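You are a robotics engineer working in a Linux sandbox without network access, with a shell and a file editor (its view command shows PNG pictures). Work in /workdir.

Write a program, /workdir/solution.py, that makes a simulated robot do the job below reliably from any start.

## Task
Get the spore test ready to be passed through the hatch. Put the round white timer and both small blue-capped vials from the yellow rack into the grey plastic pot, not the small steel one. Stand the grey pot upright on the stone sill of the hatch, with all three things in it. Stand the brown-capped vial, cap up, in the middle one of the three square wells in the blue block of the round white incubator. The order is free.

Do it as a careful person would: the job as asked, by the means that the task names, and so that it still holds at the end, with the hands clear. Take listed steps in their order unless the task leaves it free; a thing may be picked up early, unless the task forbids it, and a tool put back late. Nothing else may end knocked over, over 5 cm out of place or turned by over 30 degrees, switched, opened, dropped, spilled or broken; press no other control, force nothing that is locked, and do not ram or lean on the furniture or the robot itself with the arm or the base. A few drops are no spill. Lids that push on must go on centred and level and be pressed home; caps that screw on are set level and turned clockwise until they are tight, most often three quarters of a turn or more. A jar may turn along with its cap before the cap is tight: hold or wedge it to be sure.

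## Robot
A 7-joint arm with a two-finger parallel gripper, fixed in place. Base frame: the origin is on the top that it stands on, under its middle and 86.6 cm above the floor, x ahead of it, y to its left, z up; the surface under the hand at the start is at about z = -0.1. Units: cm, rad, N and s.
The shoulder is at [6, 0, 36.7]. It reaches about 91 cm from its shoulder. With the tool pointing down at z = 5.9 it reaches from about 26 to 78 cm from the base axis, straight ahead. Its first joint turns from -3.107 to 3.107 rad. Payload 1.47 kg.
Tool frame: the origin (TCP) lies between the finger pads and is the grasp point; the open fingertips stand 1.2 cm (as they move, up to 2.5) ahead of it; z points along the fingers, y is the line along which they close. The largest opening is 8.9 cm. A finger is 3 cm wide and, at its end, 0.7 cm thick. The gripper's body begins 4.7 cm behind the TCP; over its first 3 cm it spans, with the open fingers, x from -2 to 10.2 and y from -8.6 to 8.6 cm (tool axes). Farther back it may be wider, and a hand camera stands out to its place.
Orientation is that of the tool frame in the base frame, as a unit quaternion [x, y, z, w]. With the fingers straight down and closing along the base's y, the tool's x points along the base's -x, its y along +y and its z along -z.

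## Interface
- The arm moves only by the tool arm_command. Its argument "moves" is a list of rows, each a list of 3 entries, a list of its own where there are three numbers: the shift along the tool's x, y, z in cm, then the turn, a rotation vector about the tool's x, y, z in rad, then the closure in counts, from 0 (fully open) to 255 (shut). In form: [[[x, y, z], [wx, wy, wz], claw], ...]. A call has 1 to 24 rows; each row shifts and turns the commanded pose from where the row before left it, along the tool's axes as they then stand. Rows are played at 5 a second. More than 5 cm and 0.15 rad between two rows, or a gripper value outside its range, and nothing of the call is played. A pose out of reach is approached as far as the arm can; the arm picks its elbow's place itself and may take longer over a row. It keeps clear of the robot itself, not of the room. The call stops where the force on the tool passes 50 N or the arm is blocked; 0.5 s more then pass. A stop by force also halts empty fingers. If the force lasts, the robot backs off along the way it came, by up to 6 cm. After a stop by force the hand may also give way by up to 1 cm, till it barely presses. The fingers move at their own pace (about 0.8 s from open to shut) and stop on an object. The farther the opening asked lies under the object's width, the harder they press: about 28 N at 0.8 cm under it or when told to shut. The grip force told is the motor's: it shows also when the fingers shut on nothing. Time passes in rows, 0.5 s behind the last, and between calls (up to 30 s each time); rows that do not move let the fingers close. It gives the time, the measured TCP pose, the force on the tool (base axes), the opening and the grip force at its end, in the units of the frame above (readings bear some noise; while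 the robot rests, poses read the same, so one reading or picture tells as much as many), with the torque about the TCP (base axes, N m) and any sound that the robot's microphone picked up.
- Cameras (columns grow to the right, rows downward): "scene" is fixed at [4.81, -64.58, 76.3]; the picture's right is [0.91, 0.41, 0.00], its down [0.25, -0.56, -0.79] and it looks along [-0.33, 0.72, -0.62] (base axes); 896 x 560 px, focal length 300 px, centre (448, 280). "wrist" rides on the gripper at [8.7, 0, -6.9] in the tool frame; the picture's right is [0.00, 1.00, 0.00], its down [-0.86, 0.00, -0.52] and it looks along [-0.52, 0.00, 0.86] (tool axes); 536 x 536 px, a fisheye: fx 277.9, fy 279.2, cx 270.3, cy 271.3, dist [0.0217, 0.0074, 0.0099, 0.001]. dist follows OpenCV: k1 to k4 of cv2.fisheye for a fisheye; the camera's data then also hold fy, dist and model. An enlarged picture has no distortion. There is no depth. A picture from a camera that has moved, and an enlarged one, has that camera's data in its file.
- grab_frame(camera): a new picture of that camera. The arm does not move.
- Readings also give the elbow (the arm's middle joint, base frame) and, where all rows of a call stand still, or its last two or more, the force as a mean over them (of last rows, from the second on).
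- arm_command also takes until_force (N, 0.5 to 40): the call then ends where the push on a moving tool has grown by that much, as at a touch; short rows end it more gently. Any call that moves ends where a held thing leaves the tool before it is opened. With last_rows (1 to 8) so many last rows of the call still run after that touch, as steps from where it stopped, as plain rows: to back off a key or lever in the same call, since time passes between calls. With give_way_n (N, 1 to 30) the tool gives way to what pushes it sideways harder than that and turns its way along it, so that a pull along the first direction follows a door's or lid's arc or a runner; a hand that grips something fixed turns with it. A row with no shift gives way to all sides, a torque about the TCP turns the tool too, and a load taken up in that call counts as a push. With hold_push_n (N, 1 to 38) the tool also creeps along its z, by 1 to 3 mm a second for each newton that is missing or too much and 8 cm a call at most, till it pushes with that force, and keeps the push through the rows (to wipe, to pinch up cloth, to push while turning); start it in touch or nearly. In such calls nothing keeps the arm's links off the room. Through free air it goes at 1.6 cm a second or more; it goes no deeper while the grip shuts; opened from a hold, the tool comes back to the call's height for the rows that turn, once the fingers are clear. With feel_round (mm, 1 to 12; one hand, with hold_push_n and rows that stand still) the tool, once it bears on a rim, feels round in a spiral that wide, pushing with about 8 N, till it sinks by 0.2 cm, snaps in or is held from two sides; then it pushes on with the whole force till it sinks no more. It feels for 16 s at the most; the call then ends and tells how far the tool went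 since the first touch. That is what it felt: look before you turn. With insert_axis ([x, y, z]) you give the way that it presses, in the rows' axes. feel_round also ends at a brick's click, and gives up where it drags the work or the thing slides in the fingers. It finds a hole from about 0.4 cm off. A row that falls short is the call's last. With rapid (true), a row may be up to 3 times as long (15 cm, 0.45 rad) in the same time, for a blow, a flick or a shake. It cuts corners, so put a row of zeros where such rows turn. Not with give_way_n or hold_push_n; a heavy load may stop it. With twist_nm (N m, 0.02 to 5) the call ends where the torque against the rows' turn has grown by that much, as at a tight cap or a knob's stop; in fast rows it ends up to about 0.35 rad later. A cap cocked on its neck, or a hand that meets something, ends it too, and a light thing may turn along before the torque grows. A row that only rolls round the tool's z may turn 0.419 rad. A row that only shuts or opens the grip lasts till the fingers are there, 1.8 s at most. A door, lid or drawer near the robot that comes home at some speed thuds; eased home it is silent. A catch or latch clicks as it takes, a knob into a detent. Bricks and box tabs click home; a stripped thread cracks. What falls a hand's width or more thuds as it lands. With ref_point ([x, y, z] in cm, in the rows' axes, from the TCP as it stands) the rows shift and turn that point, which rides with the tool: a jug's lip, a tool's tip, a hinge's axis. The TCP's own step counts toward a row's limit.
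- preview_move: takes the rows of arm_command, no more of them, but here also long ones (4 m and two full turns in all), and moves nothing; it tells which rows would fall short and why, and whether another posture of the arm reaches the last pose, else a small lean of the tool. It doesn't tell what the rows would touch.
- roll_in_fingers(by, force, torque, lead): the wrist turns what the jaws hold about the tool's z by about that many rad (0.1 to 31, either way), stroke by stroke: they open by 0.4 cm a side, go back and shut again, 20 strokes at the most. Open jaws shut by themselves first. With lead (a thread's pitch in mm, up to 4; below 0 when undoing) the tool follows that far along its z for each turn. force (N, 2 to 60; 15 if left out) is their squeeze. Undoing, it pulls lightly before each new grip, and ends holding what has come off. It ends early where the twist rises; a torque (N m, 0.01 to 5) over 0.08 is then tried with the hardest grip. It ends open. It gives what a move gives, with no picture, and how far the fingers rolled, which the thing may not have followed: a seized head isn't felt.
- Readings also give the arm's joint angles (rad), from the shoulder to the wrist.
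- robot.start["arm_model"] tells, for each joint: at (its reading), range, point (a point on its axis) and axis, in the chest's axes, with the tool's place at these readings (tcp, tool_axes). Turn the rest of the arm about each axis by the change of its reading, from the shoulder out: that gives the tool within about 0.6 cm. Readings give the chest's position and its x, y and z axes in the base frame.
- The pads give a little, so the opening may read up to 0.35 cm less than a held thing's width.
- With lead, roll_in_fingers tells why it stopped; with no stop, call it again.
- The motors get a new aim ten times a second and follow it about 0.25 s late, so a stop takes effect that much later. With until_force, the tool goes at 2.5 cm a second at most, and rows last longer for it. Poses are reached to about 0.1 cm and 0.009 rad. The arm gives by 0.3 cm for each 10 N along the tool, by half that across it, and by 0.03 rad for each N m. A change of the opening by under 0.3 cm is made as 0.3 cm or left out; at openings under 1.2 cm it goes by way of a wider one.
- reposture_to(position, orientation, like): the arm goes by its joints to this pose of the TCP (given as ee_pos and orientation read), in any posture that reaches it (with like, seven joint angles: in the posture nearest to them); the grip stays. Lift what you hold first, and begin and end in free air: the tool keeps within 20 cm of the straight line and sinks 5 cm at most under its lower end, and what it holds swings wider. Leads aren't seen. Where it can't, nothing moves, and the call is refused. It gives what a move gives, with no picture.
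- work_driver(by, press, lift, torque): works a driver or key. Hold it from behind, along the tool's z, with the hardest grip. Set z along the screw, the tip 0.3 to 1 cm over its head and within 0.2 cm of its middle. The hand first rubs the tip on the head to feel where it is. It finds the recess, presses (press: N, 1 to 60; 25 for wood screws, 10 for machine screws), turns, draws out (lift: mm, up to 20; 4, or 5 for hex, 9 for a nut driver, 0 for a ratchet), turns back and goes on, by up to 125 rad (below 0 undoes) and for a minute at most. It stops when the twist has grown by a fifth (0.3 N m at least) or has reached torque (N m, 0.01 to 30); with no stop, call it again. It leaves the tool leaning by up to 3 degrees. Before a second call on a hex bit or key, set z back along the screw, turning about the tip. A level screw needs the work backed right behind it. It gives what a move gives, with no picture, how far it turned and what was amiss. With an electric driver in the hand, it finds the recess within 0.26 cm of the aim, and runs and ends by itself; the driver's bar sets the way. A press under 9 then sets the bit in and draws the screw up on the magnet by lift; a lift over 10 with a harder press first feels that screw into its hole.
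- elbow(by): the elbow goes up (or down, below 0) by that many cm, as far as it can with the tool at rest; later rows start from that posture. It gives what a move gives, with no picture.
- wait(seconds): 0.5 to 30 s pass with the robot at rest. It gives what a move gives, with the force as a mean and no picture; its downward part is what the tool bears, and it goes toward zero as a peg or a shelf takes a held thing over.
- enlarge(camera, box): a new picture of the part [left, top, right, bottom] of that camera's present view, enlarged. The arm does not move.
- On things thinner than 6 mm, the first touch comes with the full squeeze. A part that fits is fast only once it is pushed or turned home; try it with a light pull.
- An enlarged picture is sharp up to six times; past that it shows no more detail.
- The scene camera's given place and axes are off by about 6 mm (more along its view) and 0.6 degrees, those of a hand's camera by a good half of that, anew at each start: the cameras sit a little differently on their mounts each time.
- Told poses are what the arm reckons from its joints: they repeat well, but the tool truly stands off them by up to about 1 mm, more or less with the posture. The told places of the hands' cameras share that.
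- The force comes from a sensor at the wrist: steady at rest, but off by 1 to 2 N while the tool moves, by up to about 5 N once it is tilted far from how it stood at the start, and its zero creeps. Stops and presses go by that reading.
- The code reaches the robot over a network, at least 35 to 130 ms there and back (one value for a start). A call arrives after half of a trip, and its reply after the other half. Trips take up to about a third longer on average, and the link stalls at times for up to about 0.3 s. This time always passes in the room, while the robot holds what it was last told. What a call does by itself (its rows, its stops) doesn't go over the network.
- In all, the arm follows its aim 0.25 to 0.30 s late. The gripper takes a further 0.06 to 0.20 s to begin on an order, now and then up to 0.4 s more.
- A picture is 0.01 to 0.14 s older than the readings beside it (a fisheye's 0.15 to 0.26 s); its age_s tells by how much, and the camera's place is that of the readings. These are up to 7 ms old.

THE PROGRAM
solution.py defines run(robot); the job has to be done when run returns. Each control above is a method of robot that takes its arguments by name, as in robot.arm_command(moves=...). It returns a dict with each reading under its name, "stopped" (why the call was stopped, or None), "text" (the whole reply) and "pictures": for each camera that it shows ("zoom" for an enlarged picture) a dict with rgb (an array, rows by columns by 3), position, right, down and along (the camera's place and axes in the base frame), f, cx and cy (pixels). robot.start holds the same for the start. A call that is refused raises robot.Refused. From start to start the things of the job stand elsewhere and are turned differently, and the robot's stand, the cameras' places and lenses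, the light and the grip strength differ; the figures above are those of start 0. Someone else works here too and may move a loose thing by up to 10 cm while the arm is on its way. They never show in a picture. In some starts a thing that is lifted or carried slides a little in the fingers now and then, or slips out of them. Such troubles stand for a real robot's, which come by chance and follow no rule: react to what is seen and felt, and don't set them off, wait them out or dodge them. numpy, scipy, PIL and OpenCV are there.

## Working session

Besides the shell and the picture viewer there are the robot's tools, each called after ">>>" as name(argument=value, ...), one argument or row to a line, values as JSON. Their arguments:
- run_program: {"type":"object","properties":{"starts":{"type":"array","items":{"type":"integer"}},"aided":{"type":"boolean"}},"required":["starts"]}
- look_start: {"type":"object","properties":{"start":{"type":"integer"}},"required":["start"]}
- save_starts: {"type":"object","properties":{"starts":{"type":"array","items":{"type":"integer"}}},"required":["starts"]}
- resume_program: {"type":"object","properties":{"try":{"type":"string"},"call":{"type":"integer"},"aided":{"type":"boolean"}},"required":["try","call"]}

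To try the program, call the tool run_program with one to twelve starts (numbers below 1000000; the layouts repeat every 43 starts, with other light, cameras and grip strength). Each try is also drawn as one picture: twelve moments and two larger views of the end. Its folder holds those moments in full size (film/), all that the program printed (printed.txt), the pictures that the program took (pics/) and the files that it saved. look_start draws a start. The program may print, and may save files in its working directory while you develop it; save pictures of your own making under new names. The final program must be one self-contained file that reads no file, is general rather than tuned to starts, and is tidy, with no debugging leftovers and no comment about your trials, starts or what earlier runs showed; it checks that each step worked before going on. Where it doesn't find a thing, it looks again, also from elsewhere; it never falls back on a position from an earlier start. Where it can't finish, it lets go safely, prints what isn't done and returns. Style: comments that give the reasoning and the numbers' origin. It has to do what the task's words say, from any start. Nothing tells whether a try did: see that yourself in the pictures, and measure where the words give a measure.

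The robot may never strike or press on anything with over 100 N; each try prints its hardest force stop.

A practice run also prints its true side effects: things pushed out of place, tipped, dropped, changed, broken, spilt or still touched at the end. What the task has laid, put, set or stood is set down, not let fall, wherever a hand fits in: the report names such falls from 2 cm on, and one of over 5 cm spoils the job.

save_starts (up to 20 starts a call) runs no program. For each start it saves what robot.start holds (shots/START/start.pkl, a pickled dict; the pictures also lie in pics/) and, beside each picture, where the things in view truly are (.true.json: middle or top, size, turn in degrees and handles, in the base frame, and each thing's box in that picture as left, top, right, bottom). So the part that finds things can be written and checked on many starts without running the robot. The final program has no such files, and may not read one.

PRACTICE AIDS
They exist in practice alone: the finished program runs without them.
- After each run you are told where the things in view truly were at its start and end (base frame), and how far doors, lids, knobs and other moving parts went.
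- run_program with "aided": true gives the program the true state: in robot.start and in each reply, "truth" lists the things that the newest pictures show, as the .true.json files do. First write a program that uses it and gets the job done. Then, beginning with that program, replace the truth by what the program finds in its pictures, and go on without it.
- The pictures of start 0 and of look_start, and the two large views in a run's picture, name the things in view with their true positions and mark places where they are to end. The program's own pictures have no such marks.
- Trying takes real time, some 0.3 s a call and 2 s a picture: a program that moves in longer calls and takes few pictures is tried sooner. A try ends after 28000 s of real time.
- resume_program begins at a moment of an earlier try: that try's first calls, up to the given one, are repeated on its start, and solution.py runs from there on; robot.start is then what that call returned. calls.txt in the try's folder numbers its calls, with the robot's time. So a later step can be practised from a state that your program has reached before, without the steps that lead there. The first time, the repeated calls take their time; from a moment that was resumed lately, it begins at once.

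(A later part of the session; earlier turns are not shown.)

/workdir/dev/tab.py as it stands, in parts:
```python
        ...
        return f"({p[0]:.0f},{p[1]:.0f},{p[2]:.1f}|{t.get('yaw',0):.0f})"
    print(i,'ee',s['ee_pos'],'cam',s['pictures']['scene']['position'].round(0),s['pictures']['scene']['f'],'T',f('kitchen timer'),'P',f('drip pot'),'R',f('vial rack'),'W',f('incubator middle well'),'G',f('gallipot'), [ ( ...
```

```bash
cd /workdir; cat > dev/tab2.py <<'E'
import json,pickle,numpy as np,glob,os
L={}
for i in range(60):
    T=L.setdefault(i%43,{})
    for c in ('scene','wrist'):
        for t in json.load(open(f'shots/{i}/pics/000_{c}.true.json'))['things']:
            T.setdefault(t['name'],t)
pickle.dump(L,open('dev/layouts.pkl','wb'))
for i,T in L.items():
    w=T['incubator middle well']; a=np.radians(w['yaw']); R=np.array([[np.cos(a),np.sin(a)],[-np.sin(a),np.cos(a)]])
    def f(n):
        t=T.get(n)
        if not t: return '-'
        p=np.array(t.get('centre',t.get('top')))
        q=R@(p[:2]-np.array(w['top'][:2]))
        return f"({q[0]:.1f},{q[1]:.1f},{p[2]-w['top'][2]:.1f}|{t.get('yaw',0)-w['yaw']:.0f})"
    b=R@(-np.array(w['top'][:2]))
    print(i,'base',b.round(0),'d',round(np.hypot(*w['top'][:2])),'T',f('kitchen timer'),'P',f('drip pot'),'R',f('vial rack'),'S',f('hatch sill'),'G',f('gallipot'),'V',f('brown-capped processed spore vial'),f('blue-capped control spore vial'),f('blue-capped processed spore vial'))
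print({n for T in L.values() for n in T})
E
python3 dev/tab2.py
```

```text
0 base [-83. -16.] d 85 T (-42.1,-26.4,-2.3|-24) P (-41.4,8.6,-1.0|-13) R (-29.9,-16.3,-2.5|0) S (-75.2,33.4,3.8|0) G (-23.1,7.8,-1.8|0) V (-36.2,-16.3,-0.6|0) (-32.0,-16.2,-0.6|0) (-27.8,-16.2,-0.6|0)
1 base [-81.  -9.] d 81 T (-43.6,-30.2,-2.3|99) P (-55.9,8.6,-1.0|-97) R (-30.1,-15.8,-2.5|0) S (-74.9,34.5,3.8|0) G (-23.0,8.2,-1.8|0) V (-36.4,-15.7,-0.6|0) (-32.2,-15.8,-0.6|0) (-28.0,-15.8,-0.6|0)
2 base [-84.  -9.] d 84 T (-59.0,-31.6,-2.3|-146) P (-63.4,4.8,-0.9|-16) R (-30.0,-16.0,-2.5|0) S (-75.0,34.0,3.8|0) G - V (-36.2,-16.0,-0.6|0) (-32.1,-16.0,-0.6|0) (-27.9,-16.0,-0.6|0)
3 base [-90.  -6.] d 91 T (-68.5,-14.7,-2.3|-135) P (-37.3,2.3,-1.0|-7) R (-30.2,-15.8,-2.5|0) S (-74.7,34.5,3.8|0) G - V (-36.5,-15.7,-0.6|0) (-32.3,-15.8,-0.6|0) (-28.1,-15.8,-0.6|0)
4 base [-84. -12.] d 85 T (-54.7,-2.6,-2.3|160) P (-39.9,10.9,-1.0|25) R (-30.1,-15.7,-2.5|0) S (-74.7,34.5,3.8|0) G (-22.9,8.2,-1.8|0) V (-36.4,-15.7,-0.6|0) (-32.2,-15.8,-0.6|0) (-27.9,-15.8,-0.6|0)
5 base [-85. -12.] d 86 T (-43.5,-28.8,-2.3|189) P (-50.7,5.7,-1.0|192) R (-29.9,-16.2,-2.5|0) S (-75.2,33.5,3.8|0) G (-23.0,7.8,-1.8|0) V (-36.2,-16.3,-0.6|0) (-32.0,-16.2,-0.6|0) (-27.8,-16.2,-0.6|0)
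6 base [-86. -17.] d 88 T (-65.5,-19.5,-2.3|-53) P (-56.6,3.4,-1.0|185) R (-29.9,-16.2,-2.5|0) S (-75.2,33.5,3.8|0) G (-23.1,7.8,-1.8|0) V (-36.2,-16.3,-0.6|0) (-32.0,-16.3,-0.6|0) (-27.8,-16.2,-0.6|0)
7 base [-84.  -5.] d 84 T (-71.8,-26.7,-2.3|51) P (-46.4,7.6,-1.0|154) R (-29.9,-16.2,-2.5|0) S (-75.2,33.6,3.8|0) G (-23.0,7.9,-1.8|0) V (-36.2,-16.2,-0.6|0) (-32.0,-16.2,-0.6|0) (-27.8,-16.1,-0.6|0)
8 base [-89. -10.] d 89 T (-57.9,-18.5,-2.3|-93) P (-41.9,8.0,-1.0|71) R (-29.9,-16.2,-2.5|0) S (-75.2,33.5,3.8|0) G (-23.0,7.8,-1.8|0) V (-36.2,-16.3,-0.6|0) (-32.0,-16.3,-0.6|0) (-27.8,-16.2,-0.6|0)
9 base [-83. -19.] d 85 T (-61.6,-6.2,-2.3|51) P (-60.4,8.1,-1.0|-20) R (-29.9,-16.1,-2.5|0) S (-75.2,33.6,3.8|0) G - V (-36.2,-16.2,-0.6|0) (-32.0,-16.1,-0.6|0) (-27.8,-16.1,-0.6|0)
10 base [-83. -19.] d 85 T (-60.4,-18.8,-2.3|-95) P (-48.2,4.8,-1.0|145) R (-30.0,-16.1,-2.5|0) S (-75.1,33.8,3.8|0) G - V (-36.3,-16.1,-0.6|0) (-32.0,-16.1,-0.6|0) (-27.9,-16.1,-0.6|0)
11 base [-88. -11.] d 88 T (-52.3,-13.7,-2.3|7) P (-52.0,0.3,-1.0|209) R - S (-75.2,33.6,3.8|0) G (-23.1,7.9,-1.8|0) V (-36.2,-16.1,-0.6|0) (-32.1,-16.2,-0.6|0) (-27.9,-16.1,-0.6|0)
12 base [-86. -14.] d 87 T (-40.5,-24.4,-2.2|202) P (-40.2,0.1,-0.9|-25) R (-30.1,-16.0,-2.5|0) S (-75.0,34.1,3.8|0) G - V (-36.4,-16.0,-0.6|0) (-32.2,-15.9,-0.6|0) (-27.9,-15.9,-0.6|0)
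13 base [-91.  -6.] d 91 T (-62.5,-2.3,-2.3|15) P (-45.7,-1.2,-1.0|-173) R (-30.1,-15.9,-2.5|0) S (-74.8,34.4,3.8|0) G - V (-36.3,-15.9,-0.6|0) (-32.2,-15.9,-0.6|0) (-27.9,-15.9,-0.6|0)
14 base [-85. -13.] d 86 T (-65.5,-4.0,-2.2|202) P (-42.4,12.4,-0.9|-91) R (-30.1,-15.7,-2.5|0) S (-74.8,34.4,3.8|0) G (-23.0,8.2,-1.7|0) V (-36.4,-15.8,-0.6|0) (-32.2,-15.8,-0.6|0) (-28.0,-15.8,-0.6|0)
15 base [-88. -18.] d 89 T (-67.4,-26.9,-2.3|84) P (-37.2,2.8,-1.0|197) R (-30.1,-15.8,-2.5|0) S (-74.8,34.5,3.8|0) G (-22.9,8.2,-1.8|0) V (-36.4,-15.8,-0.6|0) (-32.2,-15.8,-0.6|0) (-28.0,-15.9,-0.6|0)
16 base [-90. -17.] d 91 T (-66.8,1.2,-2.3|-21) P (-38.8,9.7,-1.0|-180) R (-30.1,-15.8,-2.5|0) S (-74.8,34.4,3.8|0) G (-23.0,8.1,-1.8|0) V (-36.4,-15.8,-0.6|0) (-32.2,-15.8,-0.6|0) (-28.0,-15.9,-0.6|0)
17 base [-89. -17.] d 90 T (-39.0,-26.8,-2.3|36) P (-59.7,-0.2,-1.0|13) R (-29.9,-16.3,-2.5|0) S (-75.3,33.5,3.8|0) G - V (-36.2,-16.3,-0.6|0) (-32.0,-16.3,-0.6|0) (-27.8,-16.2,-0.6|0)
18 base [-87. -16.] d 89 T (-63.6,-13.6,-2.3|-143) P (-60.5,0.9,-1.0|145) R (-29.9,-16.2,-2.5|0) S (-75.1,33.6,3.8|0) G (-23.0,7.9,-1.8|0) V (-36.2,-16.2,-0.6|0) (-32.0,-16.2,-0.6|0) (-27.8,-16.2,-0.6|0)
19 base [-90. -14.] d 91 T (-68.6,-11.1,-2.2|-19) P (-49.8,9.0,-0.9|-106) R - S (-75.0,33.8,3.8|0) G - V (-36.2,-16.1,-0.6|0) (-32.0,-16.1,-0.6|0) (-27.9,-16.1,-0.6|0)
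20 base [-84. -14.] d 85 T (-56.4,-22.1,-2.3|71) P (-59.4,9.4,-1.0|116) R (-30.1,-15.9,-2.5|0) S (-74.8,34.4,3.8|0) G - V (-36.4,-15.8,-0.6|0) (-32.1,-15.8,-0.6|0) (-27.9,-15.8,-0.6|0)
21 base [-88. -17.] d 90 T (-75.3,0.7,-2.2|-106) P (-45.8,-3.7,-0.9|-5) R (-30.0,-15.8,-2.5|0) S (-74.7,34.6,3.8|0) G (-22.9,8.2,-1.7|0) V (-36.4,-15.7,-0.6|0) (-32.2,-15.8,-0.6|0) (-28.0,-15.8,-0.6|0)
22 base [-87. -13.] d 88 T (-53.1,-15.8,-2.2|51) P (-42.6,0.3,-0.9|177) R (-30.0,-15.9,-2.5|0) S (-74.8,34.3,3.8|0) G (-23.0,8.0,-1.7|0) V (-36.4,-15.8,-0.6|0) (-32.2,-15.9,-0.6|0) (-27.9,-15.9,-0.6|0)
23 base [-82.  -9.] d 83 T (-52.9,-2.3,-2.3|164) P (-46.5,14.3,-1.0|-15) R (-30.1,-15.8,-2.5|0) S (-74.7,34.6,3.8|0) G - V (-36.3,-15.7,-0.6|0) (-32.2,-15.8,-0.6|0) (-27.9,-15.8,-0.6|0)
24 base [-83. -10.] d 83 T (-39.0,2.3,-2.3|-121) P (-53.3,10.7,-1.0|59) R (-30.0,-16.1,-2.5|0) S (-75.1,33.8,3.8|0) G - V (-36.3,-16.2,-0.6|0) (-32.1,-16.1,-0.6|0) (-27.9,-16.1,-0.6|0)
25 base [-88. -19.] d 90 T (-65.5,-5.7,-2.3|-111) P (-52.8,8.9,-1.0|-17) R (-30.0,-16.0,-2.5|0) S (-75.0,34.0,3.8|0) G - V (-36.3,-16.0,-0.6|0) (-32.1,-16.0,-0.6|0) (-27.9,-16.0,-0.6|0)
26 base [-80. -10.] d 80 T (-52.4,-21.5,-2.3|224) P (-44.5,4.9,-1.0|181) R - S (-74.9,34.3,3.8|0) G - V (-36.4,-15.8,-0.6|0) (-32.2,-15.9,-0.6|0) (-28.0,-16.0,-0.6|0)
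27 base [-89. -10.] d 90 T (-63.7,-8.6,-2.3|-103) P (-38.2,12.8,-1.0|-86) R - S (-75.0,33.9,3.8|0) G (-23.0,8.0,-1.8|0) V (-36.3,-16.0,-0.6|0) (-32.0,-16.1,-0.6|0) (-27.8,-16.0,-0.6|0)
28 base [-82.  -9.] d 83 T (-37.2,-29.4,-2.3|-59) P (-59.9,11.9,-1.0|107) R - S (-75.0,34.0,3.8|0) G - V (-36.3,-16.1,-0.6|0) (-32.0,-16.0,-0.6|0) (-27.8,-16.0,-0.6|0)
29 base [-80. -14.] d 82 T (-57.0,-11.6,-2.3|-1) P (-43.1,9.8,-1.0|60) R (-29.9,-16.2,-2.5|0) S (-75.2,33.5,3.8|0) G (-23.1,7.9,-1.8|0) V (-36.1,-16.2,-0.6|0) (-31.9,-16.2,-0.6|0) (-27.8,-16.2,-0.6|0)
30 base [-82. -15.] d 83 T (-59.8,-28.1,-2.3|-104) P (-43.3,13.8,-1.0|-18) R (-30.1,-15.9,-2.5|0) S (-75.0,34.2,3.8|0) G (-23.0,8.1,-1.8|0) V (-36.3,-15.8,-0.6|0) (-32.2,-15.9,-0.6|0) (-27.9,-15.9,-0.6|0)
31 base [-80. -10.] d 81 T (-69.2,-29.1,-2.3|-82) P (-51.4,-1.5,-1.0|18) R - S (-74.9,34.2,3.8|0) G (-23.0,8.1,-1.8|0) V (-36.4,-15.8,-0.6|0) (-32.2,-15.9,-0.6|0) (-28.0,-15.9,-0.6|0)
32 base [-80. -20.] d 82 T (-61.7,6.9,-2.2|58) P (-37.0,12.7,-0.9|-114) R (-30.0,-15.8,-2.5|0) S (-74.9,34.4,3.8|0) G (-22.9,8.1,-1.7|0) V (-36.4,-15.8,-0.6|0) (-32.1,-15.8,-0.6|0) (-27.9,-15.9,-0.6|0)
33 base [-86. -13.] d 87 T (-54.4,-22.0,-2.3|5) P (-52.5,0.1,-1.0|49) R (-30.1,-15.8,-2.5|0) S (-74.8,34.4,3.8|0) G - V (-36.3,-15.8,-0.6|0) (-32.1,-15.8,-0.6|0) (-28.0,-15.8,-0.6|0)
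34 base [-88. -11.] d 88 T (-40.4,-28.2,-2.3|154) P (-48.9,6.2,-1.0|-6) R - S (-75.2,33.6,3.8|0) G - V (-36.2,-16.1,-0.6|0) (-32.0,-16.2,-0.6|0) (-27.8,-16.2,-0.6|0)
35 base [-89.  -7.] d 90 T (-69.2,-24.7,-2.2|87) P (-58.0,9.1,-0.9|-1) R (-30.0,-16.0,-2.5|0) S (-75.0,34.1,3.8|0) G (-22.9,8.0,-1.7|0) V (-36.3,-16.0,-0.6|0) (-32.1,-16.0,-0.6|0) (-27.9,-16.0,-0.6|0)
36 base [-89. -16.] d 91 T (-70.8,3.7,-2.3|26) P (-46.5,11.5,-1.0|-103) R (-30.0,-16.1,-2.5|0) S (-75.2,33.7,3.8|0) G - V (-36.4,-16.1,-0.6|0) (-32.1,-16.1,-0.6|0) (-27.9,-16.1,-0.6|0)
37 base [-84. -14.] d 85 T (-61.0,1.4,-2.3|-15) P (-45.2,13.5,-1.0|-47) R - S (-75.2,33.7,3.8|0) G - V (-36.3,-16.2,-0.6|0) (-32.0,-16.2,-0.6|0) (-27.9,-16.1,-0.6|0)
38 base [-81. -18.] d 83 T (-61.7,-7.1,-2.3|-90) P (-55.1,9.1,-1.0|192) R (-30.0,-16.0,-2.5|0) S (-75.1,34.0,3.8|0) G (-23.1,8.0,-1.8|0) V (-36.3,-16.0,-0.6|0) (-32.1,-16.0,-0.6|0) (-27.9,-16.0,-0.6|0)
39 base [-84. -18.] d 86 T (-58.1,-26.0,-2.2|-9) P (-56.4,1.7,-0.9|53) R (-30.0,-15.9,-2.5|0) S (-74.8,34.2,3.8|0) G (-22.9,8.1,-1.7|0) V (-36.3,-15.9,-0.6|0) (-32.1,-15.9,-0.6|0) (-27.9,-16.0,-0.6|0)
40 base [-84. -12.] d 84 T (-63.0,-20.6,-2.3|-84) P (-61.5,2.7,-1.0|130) R - S (-75.1,33.8,3.8|0) G (-23.0,7.9,-1.8|0) V (-36.2,-16.1,-0.6|0) (-32.1,-16.1,-0.6|0) (-27.9,-16.1,-0.6|0)
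41 base [-85. -14.] d 87 T (-41.8,-7.4,-2.3|112) P (-49.2,9.5,-1.0|123) R (-29.8,-16.3,-2.5|0) S (-75.3,33.4,3.8|0) G - V (-36.2,-16.3,-0.6|0) (-32.0,-16.3,-0.6|0) (-27.8,-16.2,-0.6|0)
42 base [-87.  -6.] d 88 T (-68.1,-13.1,-2.3|-24) P (-42.0,-3.1,-0.9|198) R (-29.9,-16.1,-2.5|0) S (-75.0,33.9,3.8|0) G (-22.9,7.9,-1.8|0) V (-36.2,-16.1,-0.6|0) (-32.0,-16.0,-0.6|0) (-27.8,-16.1,-0.6|0)
{'blue-capped control spore vial', 'incubator middle well', 'blue-capped processed spore vial', 'gallipot', 'drip pot', 'brown-capped processed spore vial', 'kitchen timer', 'hatch sill', 'dial', 'hatch right bolt', 'vial rack'}
```

```bash
cd /workdir; cat > dev/mont.py <<'E'
import sys,cv2,numpy as np
def montage(files,cols,out,scale=1.0):
    ims=[cv2.imread(f) for f in files]
    h=max(i.shape[0] for i in ims); w=max(i.shape[1] for i in ims)
    rows=(len(ims)+cols-1)//cols
    M=np.zeros((rows*h,cols*w,3),np.uint8)
    for k,i in enumerate(ims):
        M[k//cols*h:k//cols*h+i.shape[0],k%cols*w:k%cols*w+i.shape[1]]=i
    if scale!=1: M=cv2.resize(M,None,fx=scale,fy=scale,interpolation=cv2.INTER_AREA if scale<1 else cv2.INTER_CUBIC)
    cv2.imwrite(out,M)
if __name__=='__main__':
    montage(sys.argv[4:],int(sys.argv[2]),sys.argv[1],float(sys.argv[3]))
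E
python3 dev/mont.py dev/m1.png 2 1 shots/{2,6,21,35}/pics/000_scene.png; python3 dev/mont.py dev/m2.png 3 1 shots/{2,6,21,35,9,31}/pics/000_wrist.png
```

```text
(no output)
```

View /workdir/dev/m1.png

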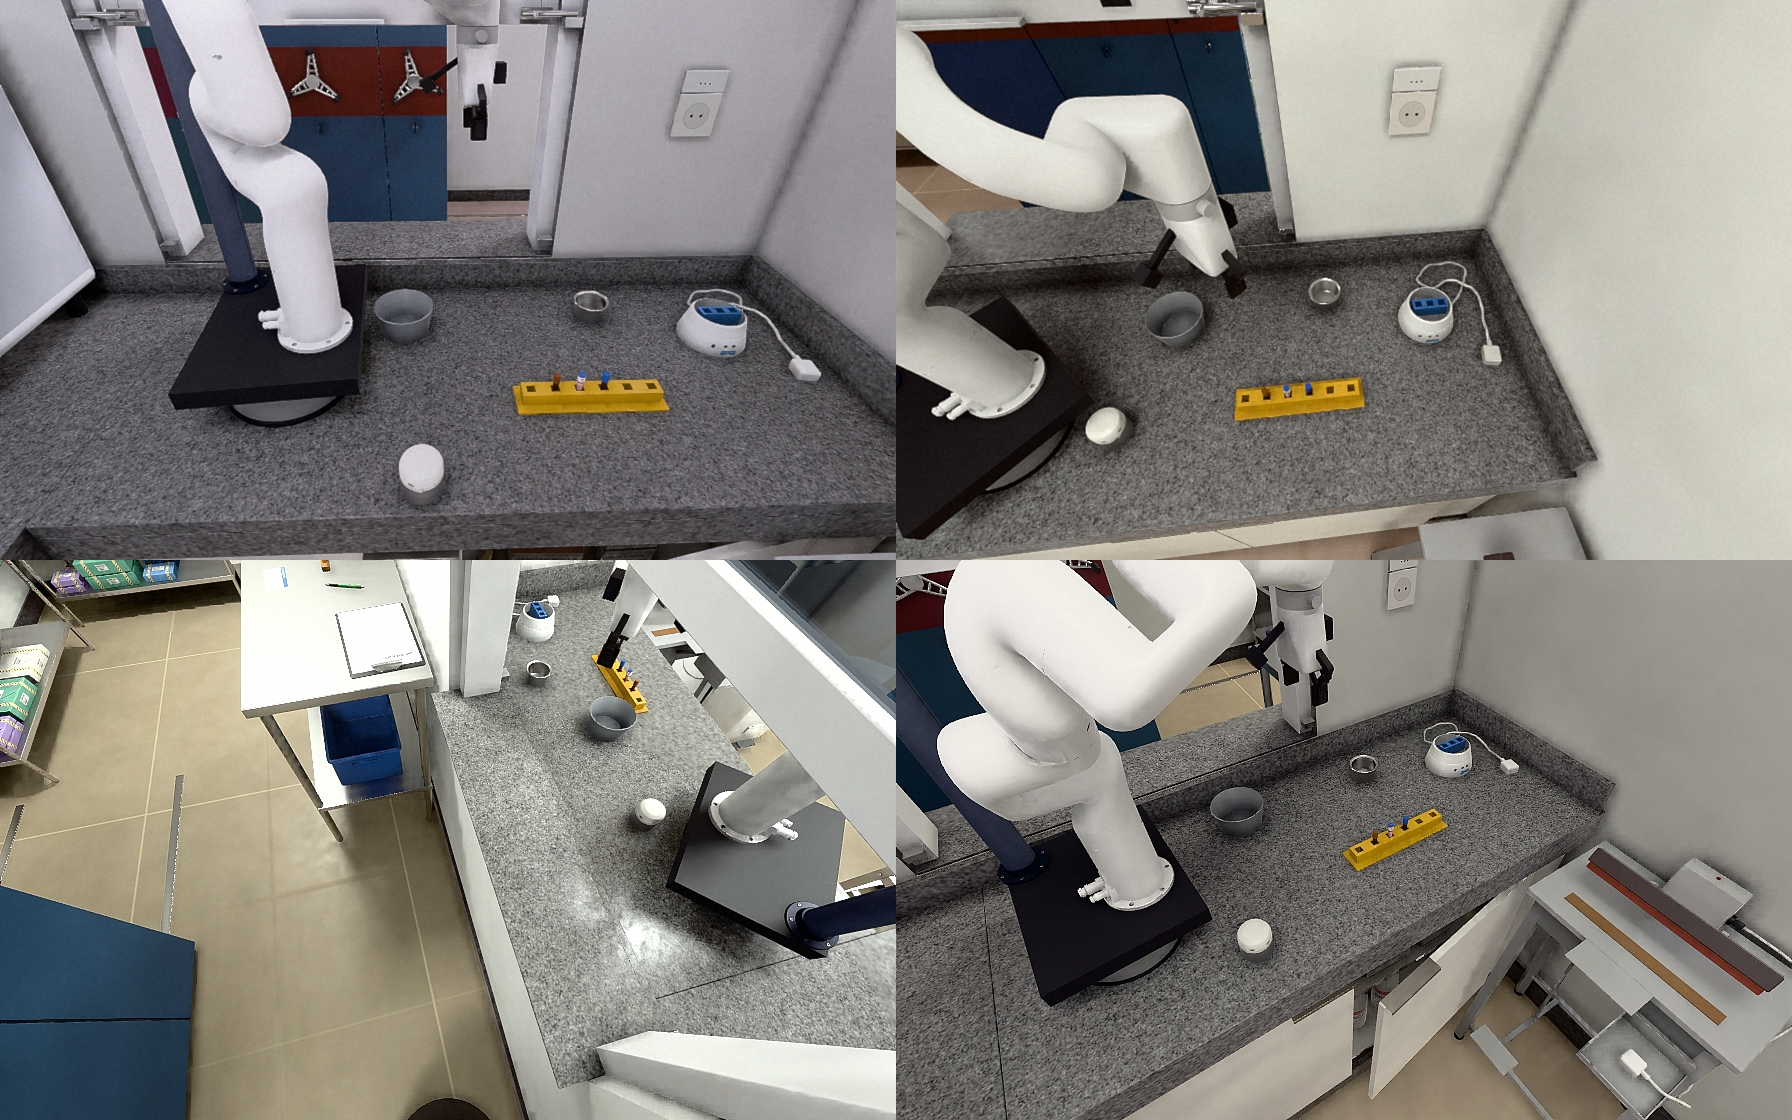

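View /workdir/dev/m2.png

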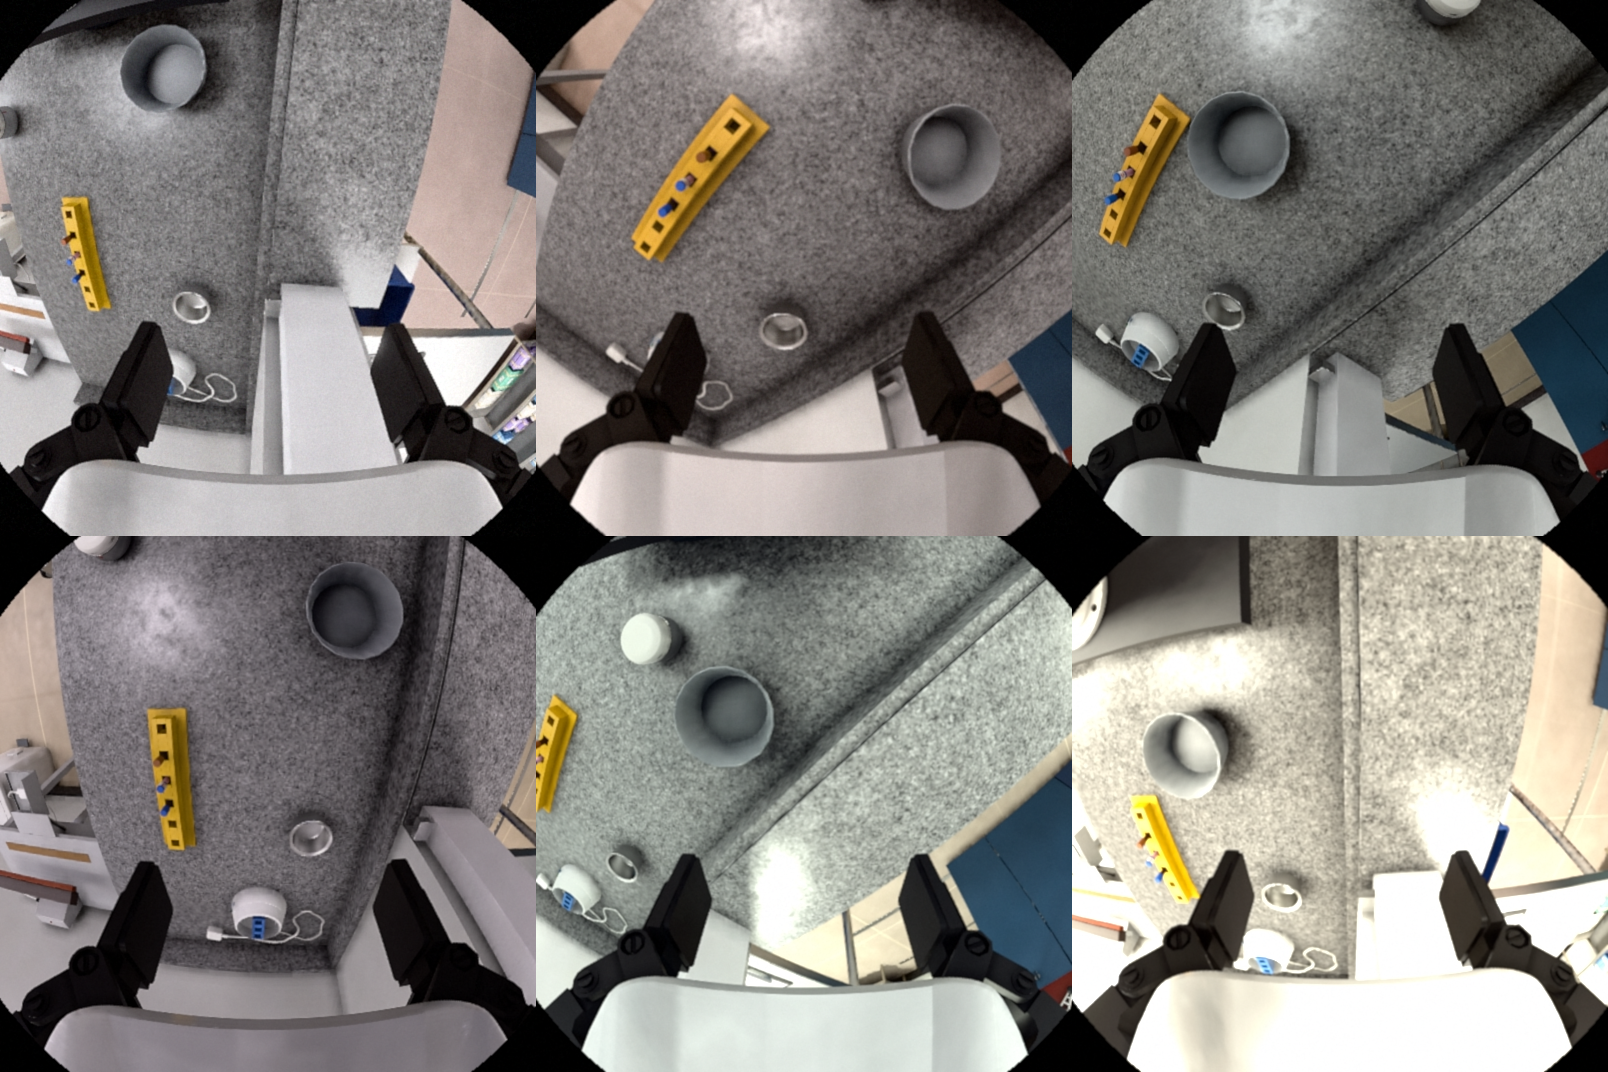

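```bash
cd /workdir; cat > dev/kin.py <<'E'
import numpy as np
from scipy.spatial.transform import Rotation as Rot
class Kin:
    def __init__(s,start):
        m=start['arm_model']; c=np.array(start['chest position']); A=np.array(start['chest axes']).T
        s.at=np.array(m['at']); s.rng=np.array(m['range'])
        s.pt=np.array(m['point'])@A.T+c; s.ax=np.array(m['axis'])@A.T; s.ax/=np.linalg.norm(s.ax,axis=1)[:,None]
        s.tcp=A@np.array(m['tcp'])+c; s.R0=Rot.from_matrix(A@np.array(m['tool_axes']).T).as_matrix()
    def fk(s,q):
        R=np.eye(3); t=np.zeros(3); P=[];X=[]
        for i in range(7):
            P.append(R@s.pt[i]+t); X.append(R@s.ax[i])
            r=Rot.from_rotvec(s.ax[i]*(q[i]-s.at[i])).as_matrix()
            t=R@(s.pt[i]-r@s.pt[i])+t; R=R@r
        return R@s.tcp+t,R@s.R0,np.array(P),np.array(X)
    def ik(s,p,R,q0,n=200):
        q=np.array(q0,float)
        for k in range(n):
            pp,RR,P,X=s.fk(q)
            e=np.r_[p-pp,20*Rot.from_matrix(R@RR.T).as_rotvec()]
            if np.linalg.norm(e)<1e-3: break
            J=np.vstack([np.cross(X,pp-P).T,20*X.T])
            dq=J.T@np.linalg.solve(J@J.T+0.5*np.eye(6),e)
            dq*=min(1,0.3/np.abs(dq).max())
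            q=np.clip(q+dq,s.rng[:,0],s.rng[:,1])
        return q,np.linalg.norm(e)
def toolR(az,tilt,roll=0):
    # z points down, leaning by tilt toward az; camera (tool x) on the az side at roll 0
    return (Rot.from_euler('z',az)*Rot.from_euler('y',-tilt)*Rot.from_euler('x',np.pi)*Rot.from_euler('z',roll)).as_matrix()
E
cat > dev/t1.py <<'E'
import pickle,sys; sys.path.insert(0,'dev')
from kin import *
s=pickle.load(open('shots/0/start.pkl','rb')); K=Kin(s)
np.set_printoptions(precision=2,suppress=True)
print(K.fk(np.zeros(7)))
L=pickle.load(open('dev/layouts.pkl','rb'))
print(sorted(round(float(np.hypot(T['incubator middle well']['top'][0]-6,T['incubator middle well']['top'][1])),1) for T in L.values()))
print(sorted((round(float(np.hypot(T['kitchen timer']['centre'][0]-6,T['kitchen timer']['centre'][1])),1),i,T['kitchen timer']['centre'][:2]) for i,T in L.items())[:14])
print(sorted((round(float(np.hypot(T['drip pot']['centre'][0]-6,T['drip pot']['centre'][1])),1),i,T['drip pot']['centre'][:2]) for i,T in L.items())[:8])
for th in (30,40,45,50,55,60):
    for r in np.arange(88,70,-0.1):
        q,e=K.ik(np.array([6+r,0,7.]),toolR(0,np.radians(th)),[0,1.2,0,2.6,0,0.6,0],60)
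        if e<0.01: print(th,round(r,1),q); break
E
python3 dev/t1.py
cat > solution.py <<'E'
import numpy as np, time, pickle
from scipy.spatial.transform import Rotation as Rot
def toolR(az,tilt,roll=0):
    return (Rot.from_euler('z',az)*Rot.from_euler('y',-tilt)*Rot.from_euler('x',np.pi)*Rot.from_euler('z',roll)).as_matrix()
def show(n,r):
    print('==',n,[k for k in r], list(r.get('pictures',{}).keys())); print(r['text'])
def run(robot):
    print(dir(robot))
    T={t['name']:t for t in robot.start['truth']} if isinstance(robot.start['truth'],list) else robot.start['truth']
    print(T)
    r=robot.arm_command(moves=[[[0,0,-1],[0,0,0],0]]); show('arm',r)
    r=robot.arm_command(moves=[[[0,0,0],[0,0,0],0]]); show('arm',r)
    r=robot.preview_move(moves=[[[-60,0,20],[0,0,0],0]]); show('prev',r)
    r=robot.preview_move(moves=[[[25,-15,28],[0,0,0],0]]); show('prev',r)
    q=lambda R: Rot.from_matrix(R).as_quat().tolist()
    r=robot.reposture_to(position=[42,0,25],orientation=q(toolR(0,0.5)),like=[0,0,0,1.2,0,0.7,0]); show('rep',r)
    r=robot.grab_frame(camera='wrist'); show('grab',r)
    r=robot.reposture_to(position=[43,0,10],orientation=q(toolR(0,0.9)),like=[0,0,0,1.2,0,0.7,0]); show('rep',r)
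    r=robot.grab_frame(camera='wrist')
    r=robot.enlarge(camera='wrist',box=[170,100,370,300]); show('enl',r); print({k:(v if k!='rgb' else v.shape) for k,v in r['pictures']['zoom'].items()})
    r=robot.enlarge(camera='scene',box=[640,290,800,460]); show('enl',r); print({k:(v if k!='rgb' else v.shape) for k,v in r['pictures']['zoom'].items()})
    r=robot.reposture_to(position=[79,16,14],orientation=q(toolR(0.22,0.9)),like=[0.2,1,0,2.4,0,0.6,0]); show('rep',r)
    r=robot.grab_frame(camera='wrist')
    r=robot.enlarge(camera='wrist',box=[150,150,390,390])
    r=robot.enlarge(camera='scene',box=[780,340,896,450])
    r=robot.reposture_to(position=[66,14,12],orientation=q(toolR(0.22,1.3)),like=[0.2,1,0,2.4,0,0.6,0]); show('rep',r)
    r=robot.grab_frame(camera='wrist')
    r=robot.enlarge(camera='wrist',box=[190,130,350,290])
E
```

```text
(array([ -4.08,   0.02, 124.92]), array([[-1., -0.,  0.],
       [ 0., -1., -0.],
       [ 0., -0.,  1.]]), array([[  6.01,   0.01,  36.69],
       [  6.01,   0.01,  36.69],
       [  6.02,   0.01,  65.99],
       [ 11.26,   0.  ,  65.99],
       [  3.51,   0.  , 100.25],
       [  3.51,   0.  , 100.25],
       [ -4.08,   0.01, 109.94]]), array([[ 0.,  0.,  1.],
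       [ 0.,  1.,  0.],
       [ 0., -0.,  1.],
       [ 0.,  1.,  0.],
       [ 0., -0.,  1.],
       [ 0.,  1.,  0.],
       [ 0., -0.,  1.]]))
[75.1, 76.0, 76.9, 77.1, 77.6, 77.7, 77.8, 78.0, 78.1, 78.3, 78.4, 78.5, 78.8, 79.6, 79.6, 79.9, 80.0, 80.1, 80.2, 80.9, 80.9, 81.5, 81.5, 82.0, 82.3, 82.4, 82.6, 82.7, 83.5, 83.6, 83.7, 84.1, 84.3, 84.5, 84.6, 84.6, 84.7, 84.9, 84.9, 85.5, 85.6, 85.7, 86.2]
[(15.6, 21, [21.2, 3.5]), (15.8, 14, [20.9, -5.3]), (16.3, 38, [21.5, -5.2]), (17.1, 19, [16.0, -13.9]), (17.7, 6, [12.4, -16.5]), (17.7, 18, [23.6, 2.3]), (17.9, 3, [22.2, -7.7]), (18.3, 10, [16.3, -15.1]), (19.2, 9, [24.2, -6.1]), (19.3, 42, [6.7, -19.3]), (19.6, 29, [17.7, -15.7]), (19.6, 31, [11.9, -18.7]), (20.0, 25, [25.3, -5.1]), (20.4, 15, [8.6, -20.2])]
[(19.5, 2, [21.4, 12.0]), (20.5, 40, [26.0, -4.3]), (24.6, 31, [28.7, 9.5]), (24.8, 28, [30.7, 2.1]), (24.9, 1, [30.3, -5.6]), (26.7, 18, [26.7, 16.8]), (27.7, 17, [31.8, -10.1]), (27.9, 20, [33.9, -0.8])]
30 82.6 [-0.    1.53 -0.    0.49  0.    0.59 -0.  ]
40 84.6 [-0.    1.59 -0.    0.48  0.    0.37 -0.  ]
45 85.2 [-0.    1.62  0.    0.5   0.    0.24 -0.  ]
50 85.6 [-0.    1.67  0.    0.47  0.    0.14 -0.  ]
55 85.7 [-0.    1.72  0.    0.44  0.    0.03 -0.  ]
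60 85.5 [-0.    1.77  0.    0.4   0.   -0.08 -0.  ]
```

>>> run_program(
  starts=[0],
  aided=true,
)

```text
start 0: the program crashed; ended at 2 s after 5 calls; force stops 0; side effects: none; picture: runs/005_start0/film.png
truly, at the start (base frame, cm): kitchen timer middle [41.3, -9.9, 1.6], turned -23.0 degrees; drip pot middle [41.4, 25.1, 2.9], turned -12.0 degrees; blue-capped control spore vial middle [51.2, 0.4, 3.3], turned 1.0 degrees; blue-capped processed spore vial middle [55.4, 0.5, 3.3], turned 1.0 degrees; brown-capped processed spore vial middle [47.0, 0.3, 3.3], turned 1.0 degrees; incubator middle well top [82.9, 17.2, 3.9], turned 1.0 degrees; vial rack middle [53.3, 0.4, 1.4], turned 1.0 degrees; gallipot middle [59.7, 24.6, 2.1], turned 1.0 degrees; dial middle [41.3, -9.9, 4.6], turned to 0.0 degrees (shut 0.0, open 355.0)
truly, at the end (base frame, cm): kitchen timer middle [41.3, -9.9, 1.6], turned -23.0 degrees; drip pot middle [41.4, 25.1, 2.9], turned -12.0 degrees; blue-capped control spore vial middle [51.2, 0.4, 3.3], turned 1.0 degrees; blue-capped processed spore vial middle [55.4, 0.5, 3.3], turned 1.0 degrees; brown-capped processed spore vial middle [47.0, 0.3, 3.3], turned 1.0 degrees; incubator middle well top [82.9, 17.2, 3.9], turned 1.0 degrees; vial rack middle [53.3, 0.4, 1.4], turned 1.0 degrees; gallipot middle [59.7, 24.6, 2.1], turned 1.0 degrees; dial middle [41.3, -9.9, 4.6], turned to 0.0 degrees (shut 0.0, open 355.0)
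truly, parts that move: dial turns from 0 (shut) to 355 (open) degrees: 0 at the start, 0 to 0 on the way, 0 at the end
 -1.0], 'pivot': [41.3, -9.9, 3.8], 'now': 0.0, 'shut_open': [0.0, 355.0]}}
== arm ['stopped', 'text', 'clock', 'ee_pos', 'orientation', 'ft_force', 'torque', 'opening', 'grip_force', 'joint angles', 'elbow', "joints allow a turn about the tool's z of", 'chest position', 'chest axes', 'truth', 'pictures'] []
clock: 0.8
ee_pos: [41.2, 15.11, 33.76]
orientation: [0.0, 1.0, 0.001, 0.0]
ft_force: [-0.1, -0.1, -0.1]
torque: [0.01, -0.01, -0.01]
opening: 8.88
grip_force: 0.1
joint angles: [1.292, -0.435, -0.784, 2.304, -0.328, 1.175, -2.454]
elbow: [7.08, -9.6, 64.78]
joints allow a turn about the tool's z of: [5.76, -1.222]
chest position: [0.01, 0.01, 36.69]
chest axes: [[1.0, 0.0, 0.0], [0.0, 1.0, 0.0], [0.0, 0.0, 1.0]]
== arm ['stopped', 'text', 'clock', 'ee_pos', 'orientation', 'ft_force', 'mean force', 'torque', 'opening', 'grip_force', 'joint angles', 'elbow', "joints allow a turn about the tool's z of", 'chest position', 'chest axes', 'truth', 'pictures'] []
clock: 1.6
ee_pos: [41.2, 15.12, 33.74]
orientation: [0.0, 1.0, 0.0, 0.0]
ft_force: [-0.3, -0.3, -0.1]
mean force: [-0.16, -0.23, -0.09]
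torque: [0.05, -0.04, -0.01]
opening: 8.88
grip_force: 0.1
joint angles: [1.292, -0.435, -0.784, 2.304, -0.326, 1.175, -2.456]
elbow: [7.11, -9.61, 64.91]
joints allow a turn about the tool's z of: [5.76, -1.222]
chest position: [0.01, 0.01, 36.69]
chest axes: [[1.0, 0.0, 0.0], [0.0, 1.0, 0.0], [0.0, 0.0, 1.0]]
== prev ['stopped', 'text', 'would fall short', 'truth', 'pictures'] []
would fall short: row 1 (row 1: the arm is stretched; short by 26.5 cm and 0.0 rad; no clear posture reaches the last pose from here)
== prev ['stopped', 'text', 'would fall short', 'truth', 'pictures'] []
would fall short: row 1 (row 1: joint 4 at its end (1 is at the shoulder); short by 11.2 cm and 0.0 rad; no clear posture reaches the last pose from here)
Traceback (most recent call last):
  File "solution.py", line 16, in run
    r=robot.reposture_to(position=[42,0,25],orientation=q(toolR(0,0.5)),like=[0,0,0,1.2,0,0.7,0]); show('rep',r)
Refused: it found no way there; nothing moved
```

```bash
cd /workdir; cat runs/005_start0/printed.txt | head -c 1500; ls runs/005_start0; cat > dev/base.py <<'E'
import numpy as np, time, pickle
from scipy.spatial.transform import Rotation as Rot
np.set_printoptions(precision=2,suppress=True,linewidth=160)
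exec(open('/workdir/dev/kin.py').read()) if False else None
E
cat dev/kin.py > dev/base.py; cat >> dev/base.py <<'E'
import pickle
np.set_printoptions(precision=2,suppress=True,linewidth=160)
class Bot:
    def __init__(s,robot):
        s.r=robot; s.last=robot.start; s.claw=0; s.K=Kin(robot.start) if 'arm_model' in robot.start else None; s.T={}; s.n=0
        s.note(robot.start)
    def note(s,r):
        if 'ee_pos' in r: s.last=r
        for t in r.get('truth') or []: s.T[t['name']]=t
        return r
    @property
    def p(s): return np.array(s.last['ee_pos'])
    @property
    def R(s): return Rot.from_quat(s.last['orientation']).as_matrix()
    @property
    def q(s): return np.array(s.last['joint angles'])
    def st(s,n=''):
        l=s.last; print(n,'t',l['clock'],'p',s.p,'q',s.q,'F',l['ft_force'],'Tq',l['torque'],'op',l['opening'],l['grip_force'],'stop',l['stopped'])
    def line(s,p,R=None,step=4,turn=0.14,claw=None,rv=None,**kw):
        if claw is not None: s.claw=claw
        p=np.array(p,float); p0,R0=s.p,s.R
        if R is None: R=R0
        if rv is None: rv=Rot.from_matrix(R0.T@R).as_rotvec()
        n=int(max(1,np.ceil(np.linalg.norm(p-p0)/step),np.ceil(np.linalg.norm(rv)/turn)))
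        rows=[]
        for k in range(n):
            Rk=R0@Rot.from_rotvec(np.array(rv)*k/n).as_matrix()
            rows.append([(Rk.T@(p-p0)/n).tolist(),(np.array(rv)/n).tolist(),s.claw])
        for k in range(0,n,24):
            r=s.note(s.r.arm_command(moves=rows[k:k+24],**kw))
            if r['stopped']: print('STOP',r['stopped']); break
        return r
    def grip(s,c):
        s.claw=c; return s.note(s.r.arm_command(moves=[[[0,0,0],[0,0,0],c]]))
    def repose(s,p,R,q0):
        q,e=s.K.ik(np.array(p,float),R,q0)
        try: s.note(s.r.reposture_to(position=list(map(float,p)),orientation=Rot.from_matrix(R).as_quat().tolist(),like=q.tolist()))
        except s.r.Refused as x: print('refused',x,q,e); return False
        return True
    def pic(s,cam='wrist',box=None,name=None):
        r=s.r.grab_frame(camera=cam) if box is None else s.r.enlarge(camera=cam,box=box)
        s.note(r)
        P=list(r['pictures'].values())[0]
        pickle.dump(dict(P=P,p=s.p,R=s.R,q=s.q,truth=r.get('truth'),keys=list(r)),open(f'pic{s.n:02d}.pkl','wb')); s.n+=1
        return P
E
cat dev/base.py > solution.py; cat >> solution.py <<'E'
def run(robot):
    B=Bot(robot); B.st()
    if not B.repose([42,0,28],toolR(0,0.3),[0,0,0,2,0,1,0]):
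        B.line([42,0,30]); B.st()
        t=B.last["joints allow a turn about the tool's z of"]
        B.line(B.p,rv=[0,0,np.pi if t[0]>np.pi else -np.pi],turn=0.4); B.st()
        print(B.repose([42,0,28],toolR(0,0.3),[0,0,0,2,0,1,0]))
    B.st(); B.pic()
    B.line([42,0,12],toolR(0,0.9)); B.st(); B.pic()
    P=B.pic(box=[190,130,350,290]); print({k:(v if k!='rgb' else v.shape) for k,v in P.items()})
    P=B.pic('scene',box=[640,290,800,460]); print({k:(v if k!='rgb' else v.shape) for k,v in P.items()})
    B.line([36,0,12],toolR(0,1.2)); B.st(); B.pic(); B.pic(box=[190,130,350,290])
    B.line([60,12,20],toolR(0.2,0.9)); B.st(); B.pic()
    B.line([79,16,13],toolR(0.22,0.9)); B.st(); B.pic(); B.pic(box=[150,120,390,360])
    B.line([68,14,13],toolR(0.22,1.3)); B.st(); B.pic(); B.pic(box=[190,130,350,290])
    B.line([44,25,20],toolR(0.5,0.3)); B.st(); B.pic()
    B.line([41,25,12],toolR(0.5,0.3)); B.st(); B.pic()
    B.line([41,-10,20],toolR(-0.3,0.3)); B.st();
    B.line([39,-9,12],toolR(-0.3,0.6)); B.st(); B.pic()
    B.line([41,-22,9],toolR(1.57,1.2)); B.st(); B.pic(); B.pic(box=[150,120,390,360])
E
```

```text
['Refused', '__class__', '__copy__', '__deepcopy__', '__delattr__', '__dict__', '__dir__', '__doc__', '__eq__', '__firstlineno__', '__format__', '__ge__', '__getattr__', '__getattribute__', '__getstate__', '__gt__', '__hash__', '__init__', '__init_subclass__', '__le__', '__lt__', '__module__', '__ne__', '__new__', '__reduce__', '__reduce_ex__', '__repr__', '__setattr__', '__sizeof__', '__static_attributes__', '__str__', '__subclasshook__', '__weakref__', '_answer', '_n', 'start']
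{'kitchen timer': {'name': 'kitchen timer', 'centre': [41.3, -9.9, 1.6], 'size': [6.2, 6.2, 3.4], 'yaw': -23.0, 'tilt': 0, 'foot_top_z': [-0.1, 3.3]}, 'drip pot': {'name': 'drip pot', 'centre': [41.4, 25.1, 2.9], 'size': [12.4, 12.4, 6.1], 'yaw': -12.0, 'tilt': 0, 'foot_top_z': [-0.1, 5.9]}, 'blue-capped control spore vial': {'name': 'blue-capped control spore vial', 'centre': [51.2, 0.4, 3.3], 'size': [1.2, 1.2, 5.6], 'yaw': 1.0, 'tilt': 0, 'foot_top_z': [0.5, 6.1]}, 'blue-capped processed spore vial': {'name': 'blue-capped processed spore vial', 'centre': [55.4, 0.5, 3.3], 'size': [1.2, 1.2, 5.6], 'yaw': 1.0, 'tilt': 0, 'foot_top_z': [0.5, 6.1]}, 'brown-capped processed spore vial': {'name': 'brown-capped processed spore vial', 'centre': [47.0, 0.3, 3.3], 'size': [1.2, 1.2, 5.6], 'yaw': 1.0, 'tilt': 0, 'foot_top_z': [0.5, 6.1]}, 'incubator middle well': {'name': 'incubator middle well', 'top': [82.9, 17.2, 3.9], 'size': [1.5, 1.5], 'yaw': 1.0}, 'vial rack': {'name': 'vial rack', 'centre': [53.3, 0.calls.txt
film
film.png
pics
printed.txt
solution.py
```

>>> run_program(
  starts=[0],
  aided=true,
)

```text
start 0: the program ran to its end; ended at 27 s after 27 calls; force stops 0; side effects: none; picture: runs/006_start0/film.png
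truly, at the start (base frame, cm): kitchen timer middle [41.3, -9.9, 1.6], turned -23.0 degrees; drip pot middle [41.4, 25.1, 2.9], turned -12.0 degrees; blue-capped control spore vial middle [51.2, 0.4, 3.3], turned 1.0 degrees; blue-capped processed spore vial middle [55.4, 0.5, 3.3], turned 1.0 degrees; brown-capped processed spore vial middle [47.0, 0.3, 3.3], turned 1.0 degrees; incubator middle well top [82.9, 17.2, 3.9], turned 1.0 degrees; vial rack middle [53.3, 0.4, 1.4], turned 1.0 degrees; gallipot middle [59.7, 24.6, 2.1], turned 1.0 degrees; dial middle [41.3, -9.9, 4.6], turned to 0.0 degrees (shut 0.0, open 355.0)
truly, at the end (base frame, cm): kitchen timer middle [41.3, -9.9, 1.6], turned -23.0 degrees; drip pot middle [41.4, 25.1, 2.9], turned -12.0 degrees; blue-capped control spore vial middle [51.2, 0.4, 3.3], turned 1.0 degrees; blue-capped processed spore vial middle [55.4, 0.5, 3.3], turned 1.0 degrees; hatch sill top [7.1, 49.3, 7.7], turned 1.0 degrees; brown-capped processed spore vial middle [47.0, 0.3, 3.3], turned 1.0 degrees; incubator middle well top [82.9, 17.2, 3.9], turned 1.0 degrees; dial middle [41.3, -9.9, 4.6], turned to 0.0 degrees (shut 0.0, open 355.0); vial rack middle [53.3, 0.4, 1.4], turned 1.0 degrees
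truly, parts that move: dial turns from 0 (shut) to 355 (open) degrees: 0 at the start, 0 to 0 on the way, 0 at the end
 t 0.0 p [41.23 15.12 32.75] q [ 1.29 -0.42 -0.8   2.32 -0.33  1.15 -2.46] F [0.0, 0.0, 0.0] Tq [0.0, 0.0, 0.0] op 8.88 0.0 stop None
 t 3.5 p [41.99  0.01 27.98] q [ 0.   -0.52 -0.    2.77 -0.    0.6   0.  ] F [-0.4, -0.1, -0.1] Tq [0.0, -0.05, 0.0] op 8.88 0.2 stop None
 t 5.2 p [42.06 -0.02 12.02] q [-0.01  0.75  0.01  2.96  0.01 -1.46 -0.  ] F [-0.2, 0.0, 0.0] Tq [-0.01, -0.01, -0.01] op 8.88 0.0 stop None
{'position': array([42.15,  0.14, 22.98]), 'right': array([-0., -1.,  0.]), 'down': array([-0.94,  0.  , -0.35]), 'along': array([ 0.35, -0.  , -0.94]), 'f': 831.9, 'cx': 268.9, 'cy': 474.7, 'age_s': 0.259, 'rgb': (536, 536, 3)}
{'position': array([  4.81, -64.58,  76.3 ]), 'right': array([0.91, 0.41, 0.  ]), 'down': array([ 0.25, -0.56, -0.79]), 'along': array([-0.33,  0.72, -0.62]), 'f': 989.1, 'cx': -448.0, 'cy': -32.9, 'age_s': 0.095, 'rgb': (560, 896, 3)}
STOP stopped in row 2: the arm was blocked (arm near the robot's body); the commanded pose is now the measured one
 t 7.6 p [42.07  0.02 12.01] q [ 0.01  0.75 -0.01  2.96  0.01 -1.47  0.01] F [-0.4, -0.4, 0.1] Tq [0.03, -0.01, 0.02] op 8.88 0.2 stop stopped in row 2: the arm was blocked (arm near the robot's body); the commanded pose is now the measured one
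 t 10.4 p [59.97 11.91 20.02] q [ 0.15  0.42  0.09  2.52  0.08 -0.7  -0.07] F [-0.3, -0.3, -0.3] Tq [0.03, -0.05, 0.02] op 8.88 0.1 stop None
 t 12.2 p [78.98 16.08 12.99] q [ 0.19  0.98  0.06  1.65  0.07 -0.39 -0.1 ] F [-0.1, -0.1, 0.9] Tq [0.0, 0.07, 0.02] op 8.88 0.1 stop None
 t 14.4 p [68.04 14.07 13.03] q [ 0.15  1.07  0.09  2.02 -0.01 -1.25 -0.08] F [-0.5, -0.3, -0.1] Tq [0.01, -0.02, 0.01] op 8.88 0.1 stop None
 t 17.0 p [43.93 24.99 20.02] q [ 1.67  0.04 -1.07  2.55  0.02  0.28  0.08] F [-0.2, -0.6, 0.1] Tq [0.08, -0.02, 0.01] op 8.88 0.0 stop None
 t 18.3 p [41.07 24.94 12.06] q [ 1.21  0.27 -0.43  2.59  0.72  0.03 -0.41] F [-0.1, -0.4, 0.2] Tq [0.04, -0.01, 0.01] op 8.88 0.1 stop None
 t 21.1 p [41.   -9.99 20.08] q [ 2.14  0.37 -2.28  2.81  0.72  0.35 -0.49] F [-0.6, -0.1, 0.0] Tq [0.01, -0.07, 0.0] op 8.88 0.0 stop None
 t 23.0 p [39.   -9.01 11.88] q [ 1.58  0.84 -1.35  2.85  2.4   0.59 -1.56] F [-0.6, -0.6, 0.0] Tq [0.06, -0.05, 0.05] op 8.88 0.2 stop None
 t 26.4 p [ 41.09 -21.96   9.1 ] q [-0.4   1.19 -0.73  1.48  1.07  2.06 -3.06] F [0.3, 0.0, -0.3] Tq [0.04, 0.03, 0.02] op 8.88 0.0 stop None
```

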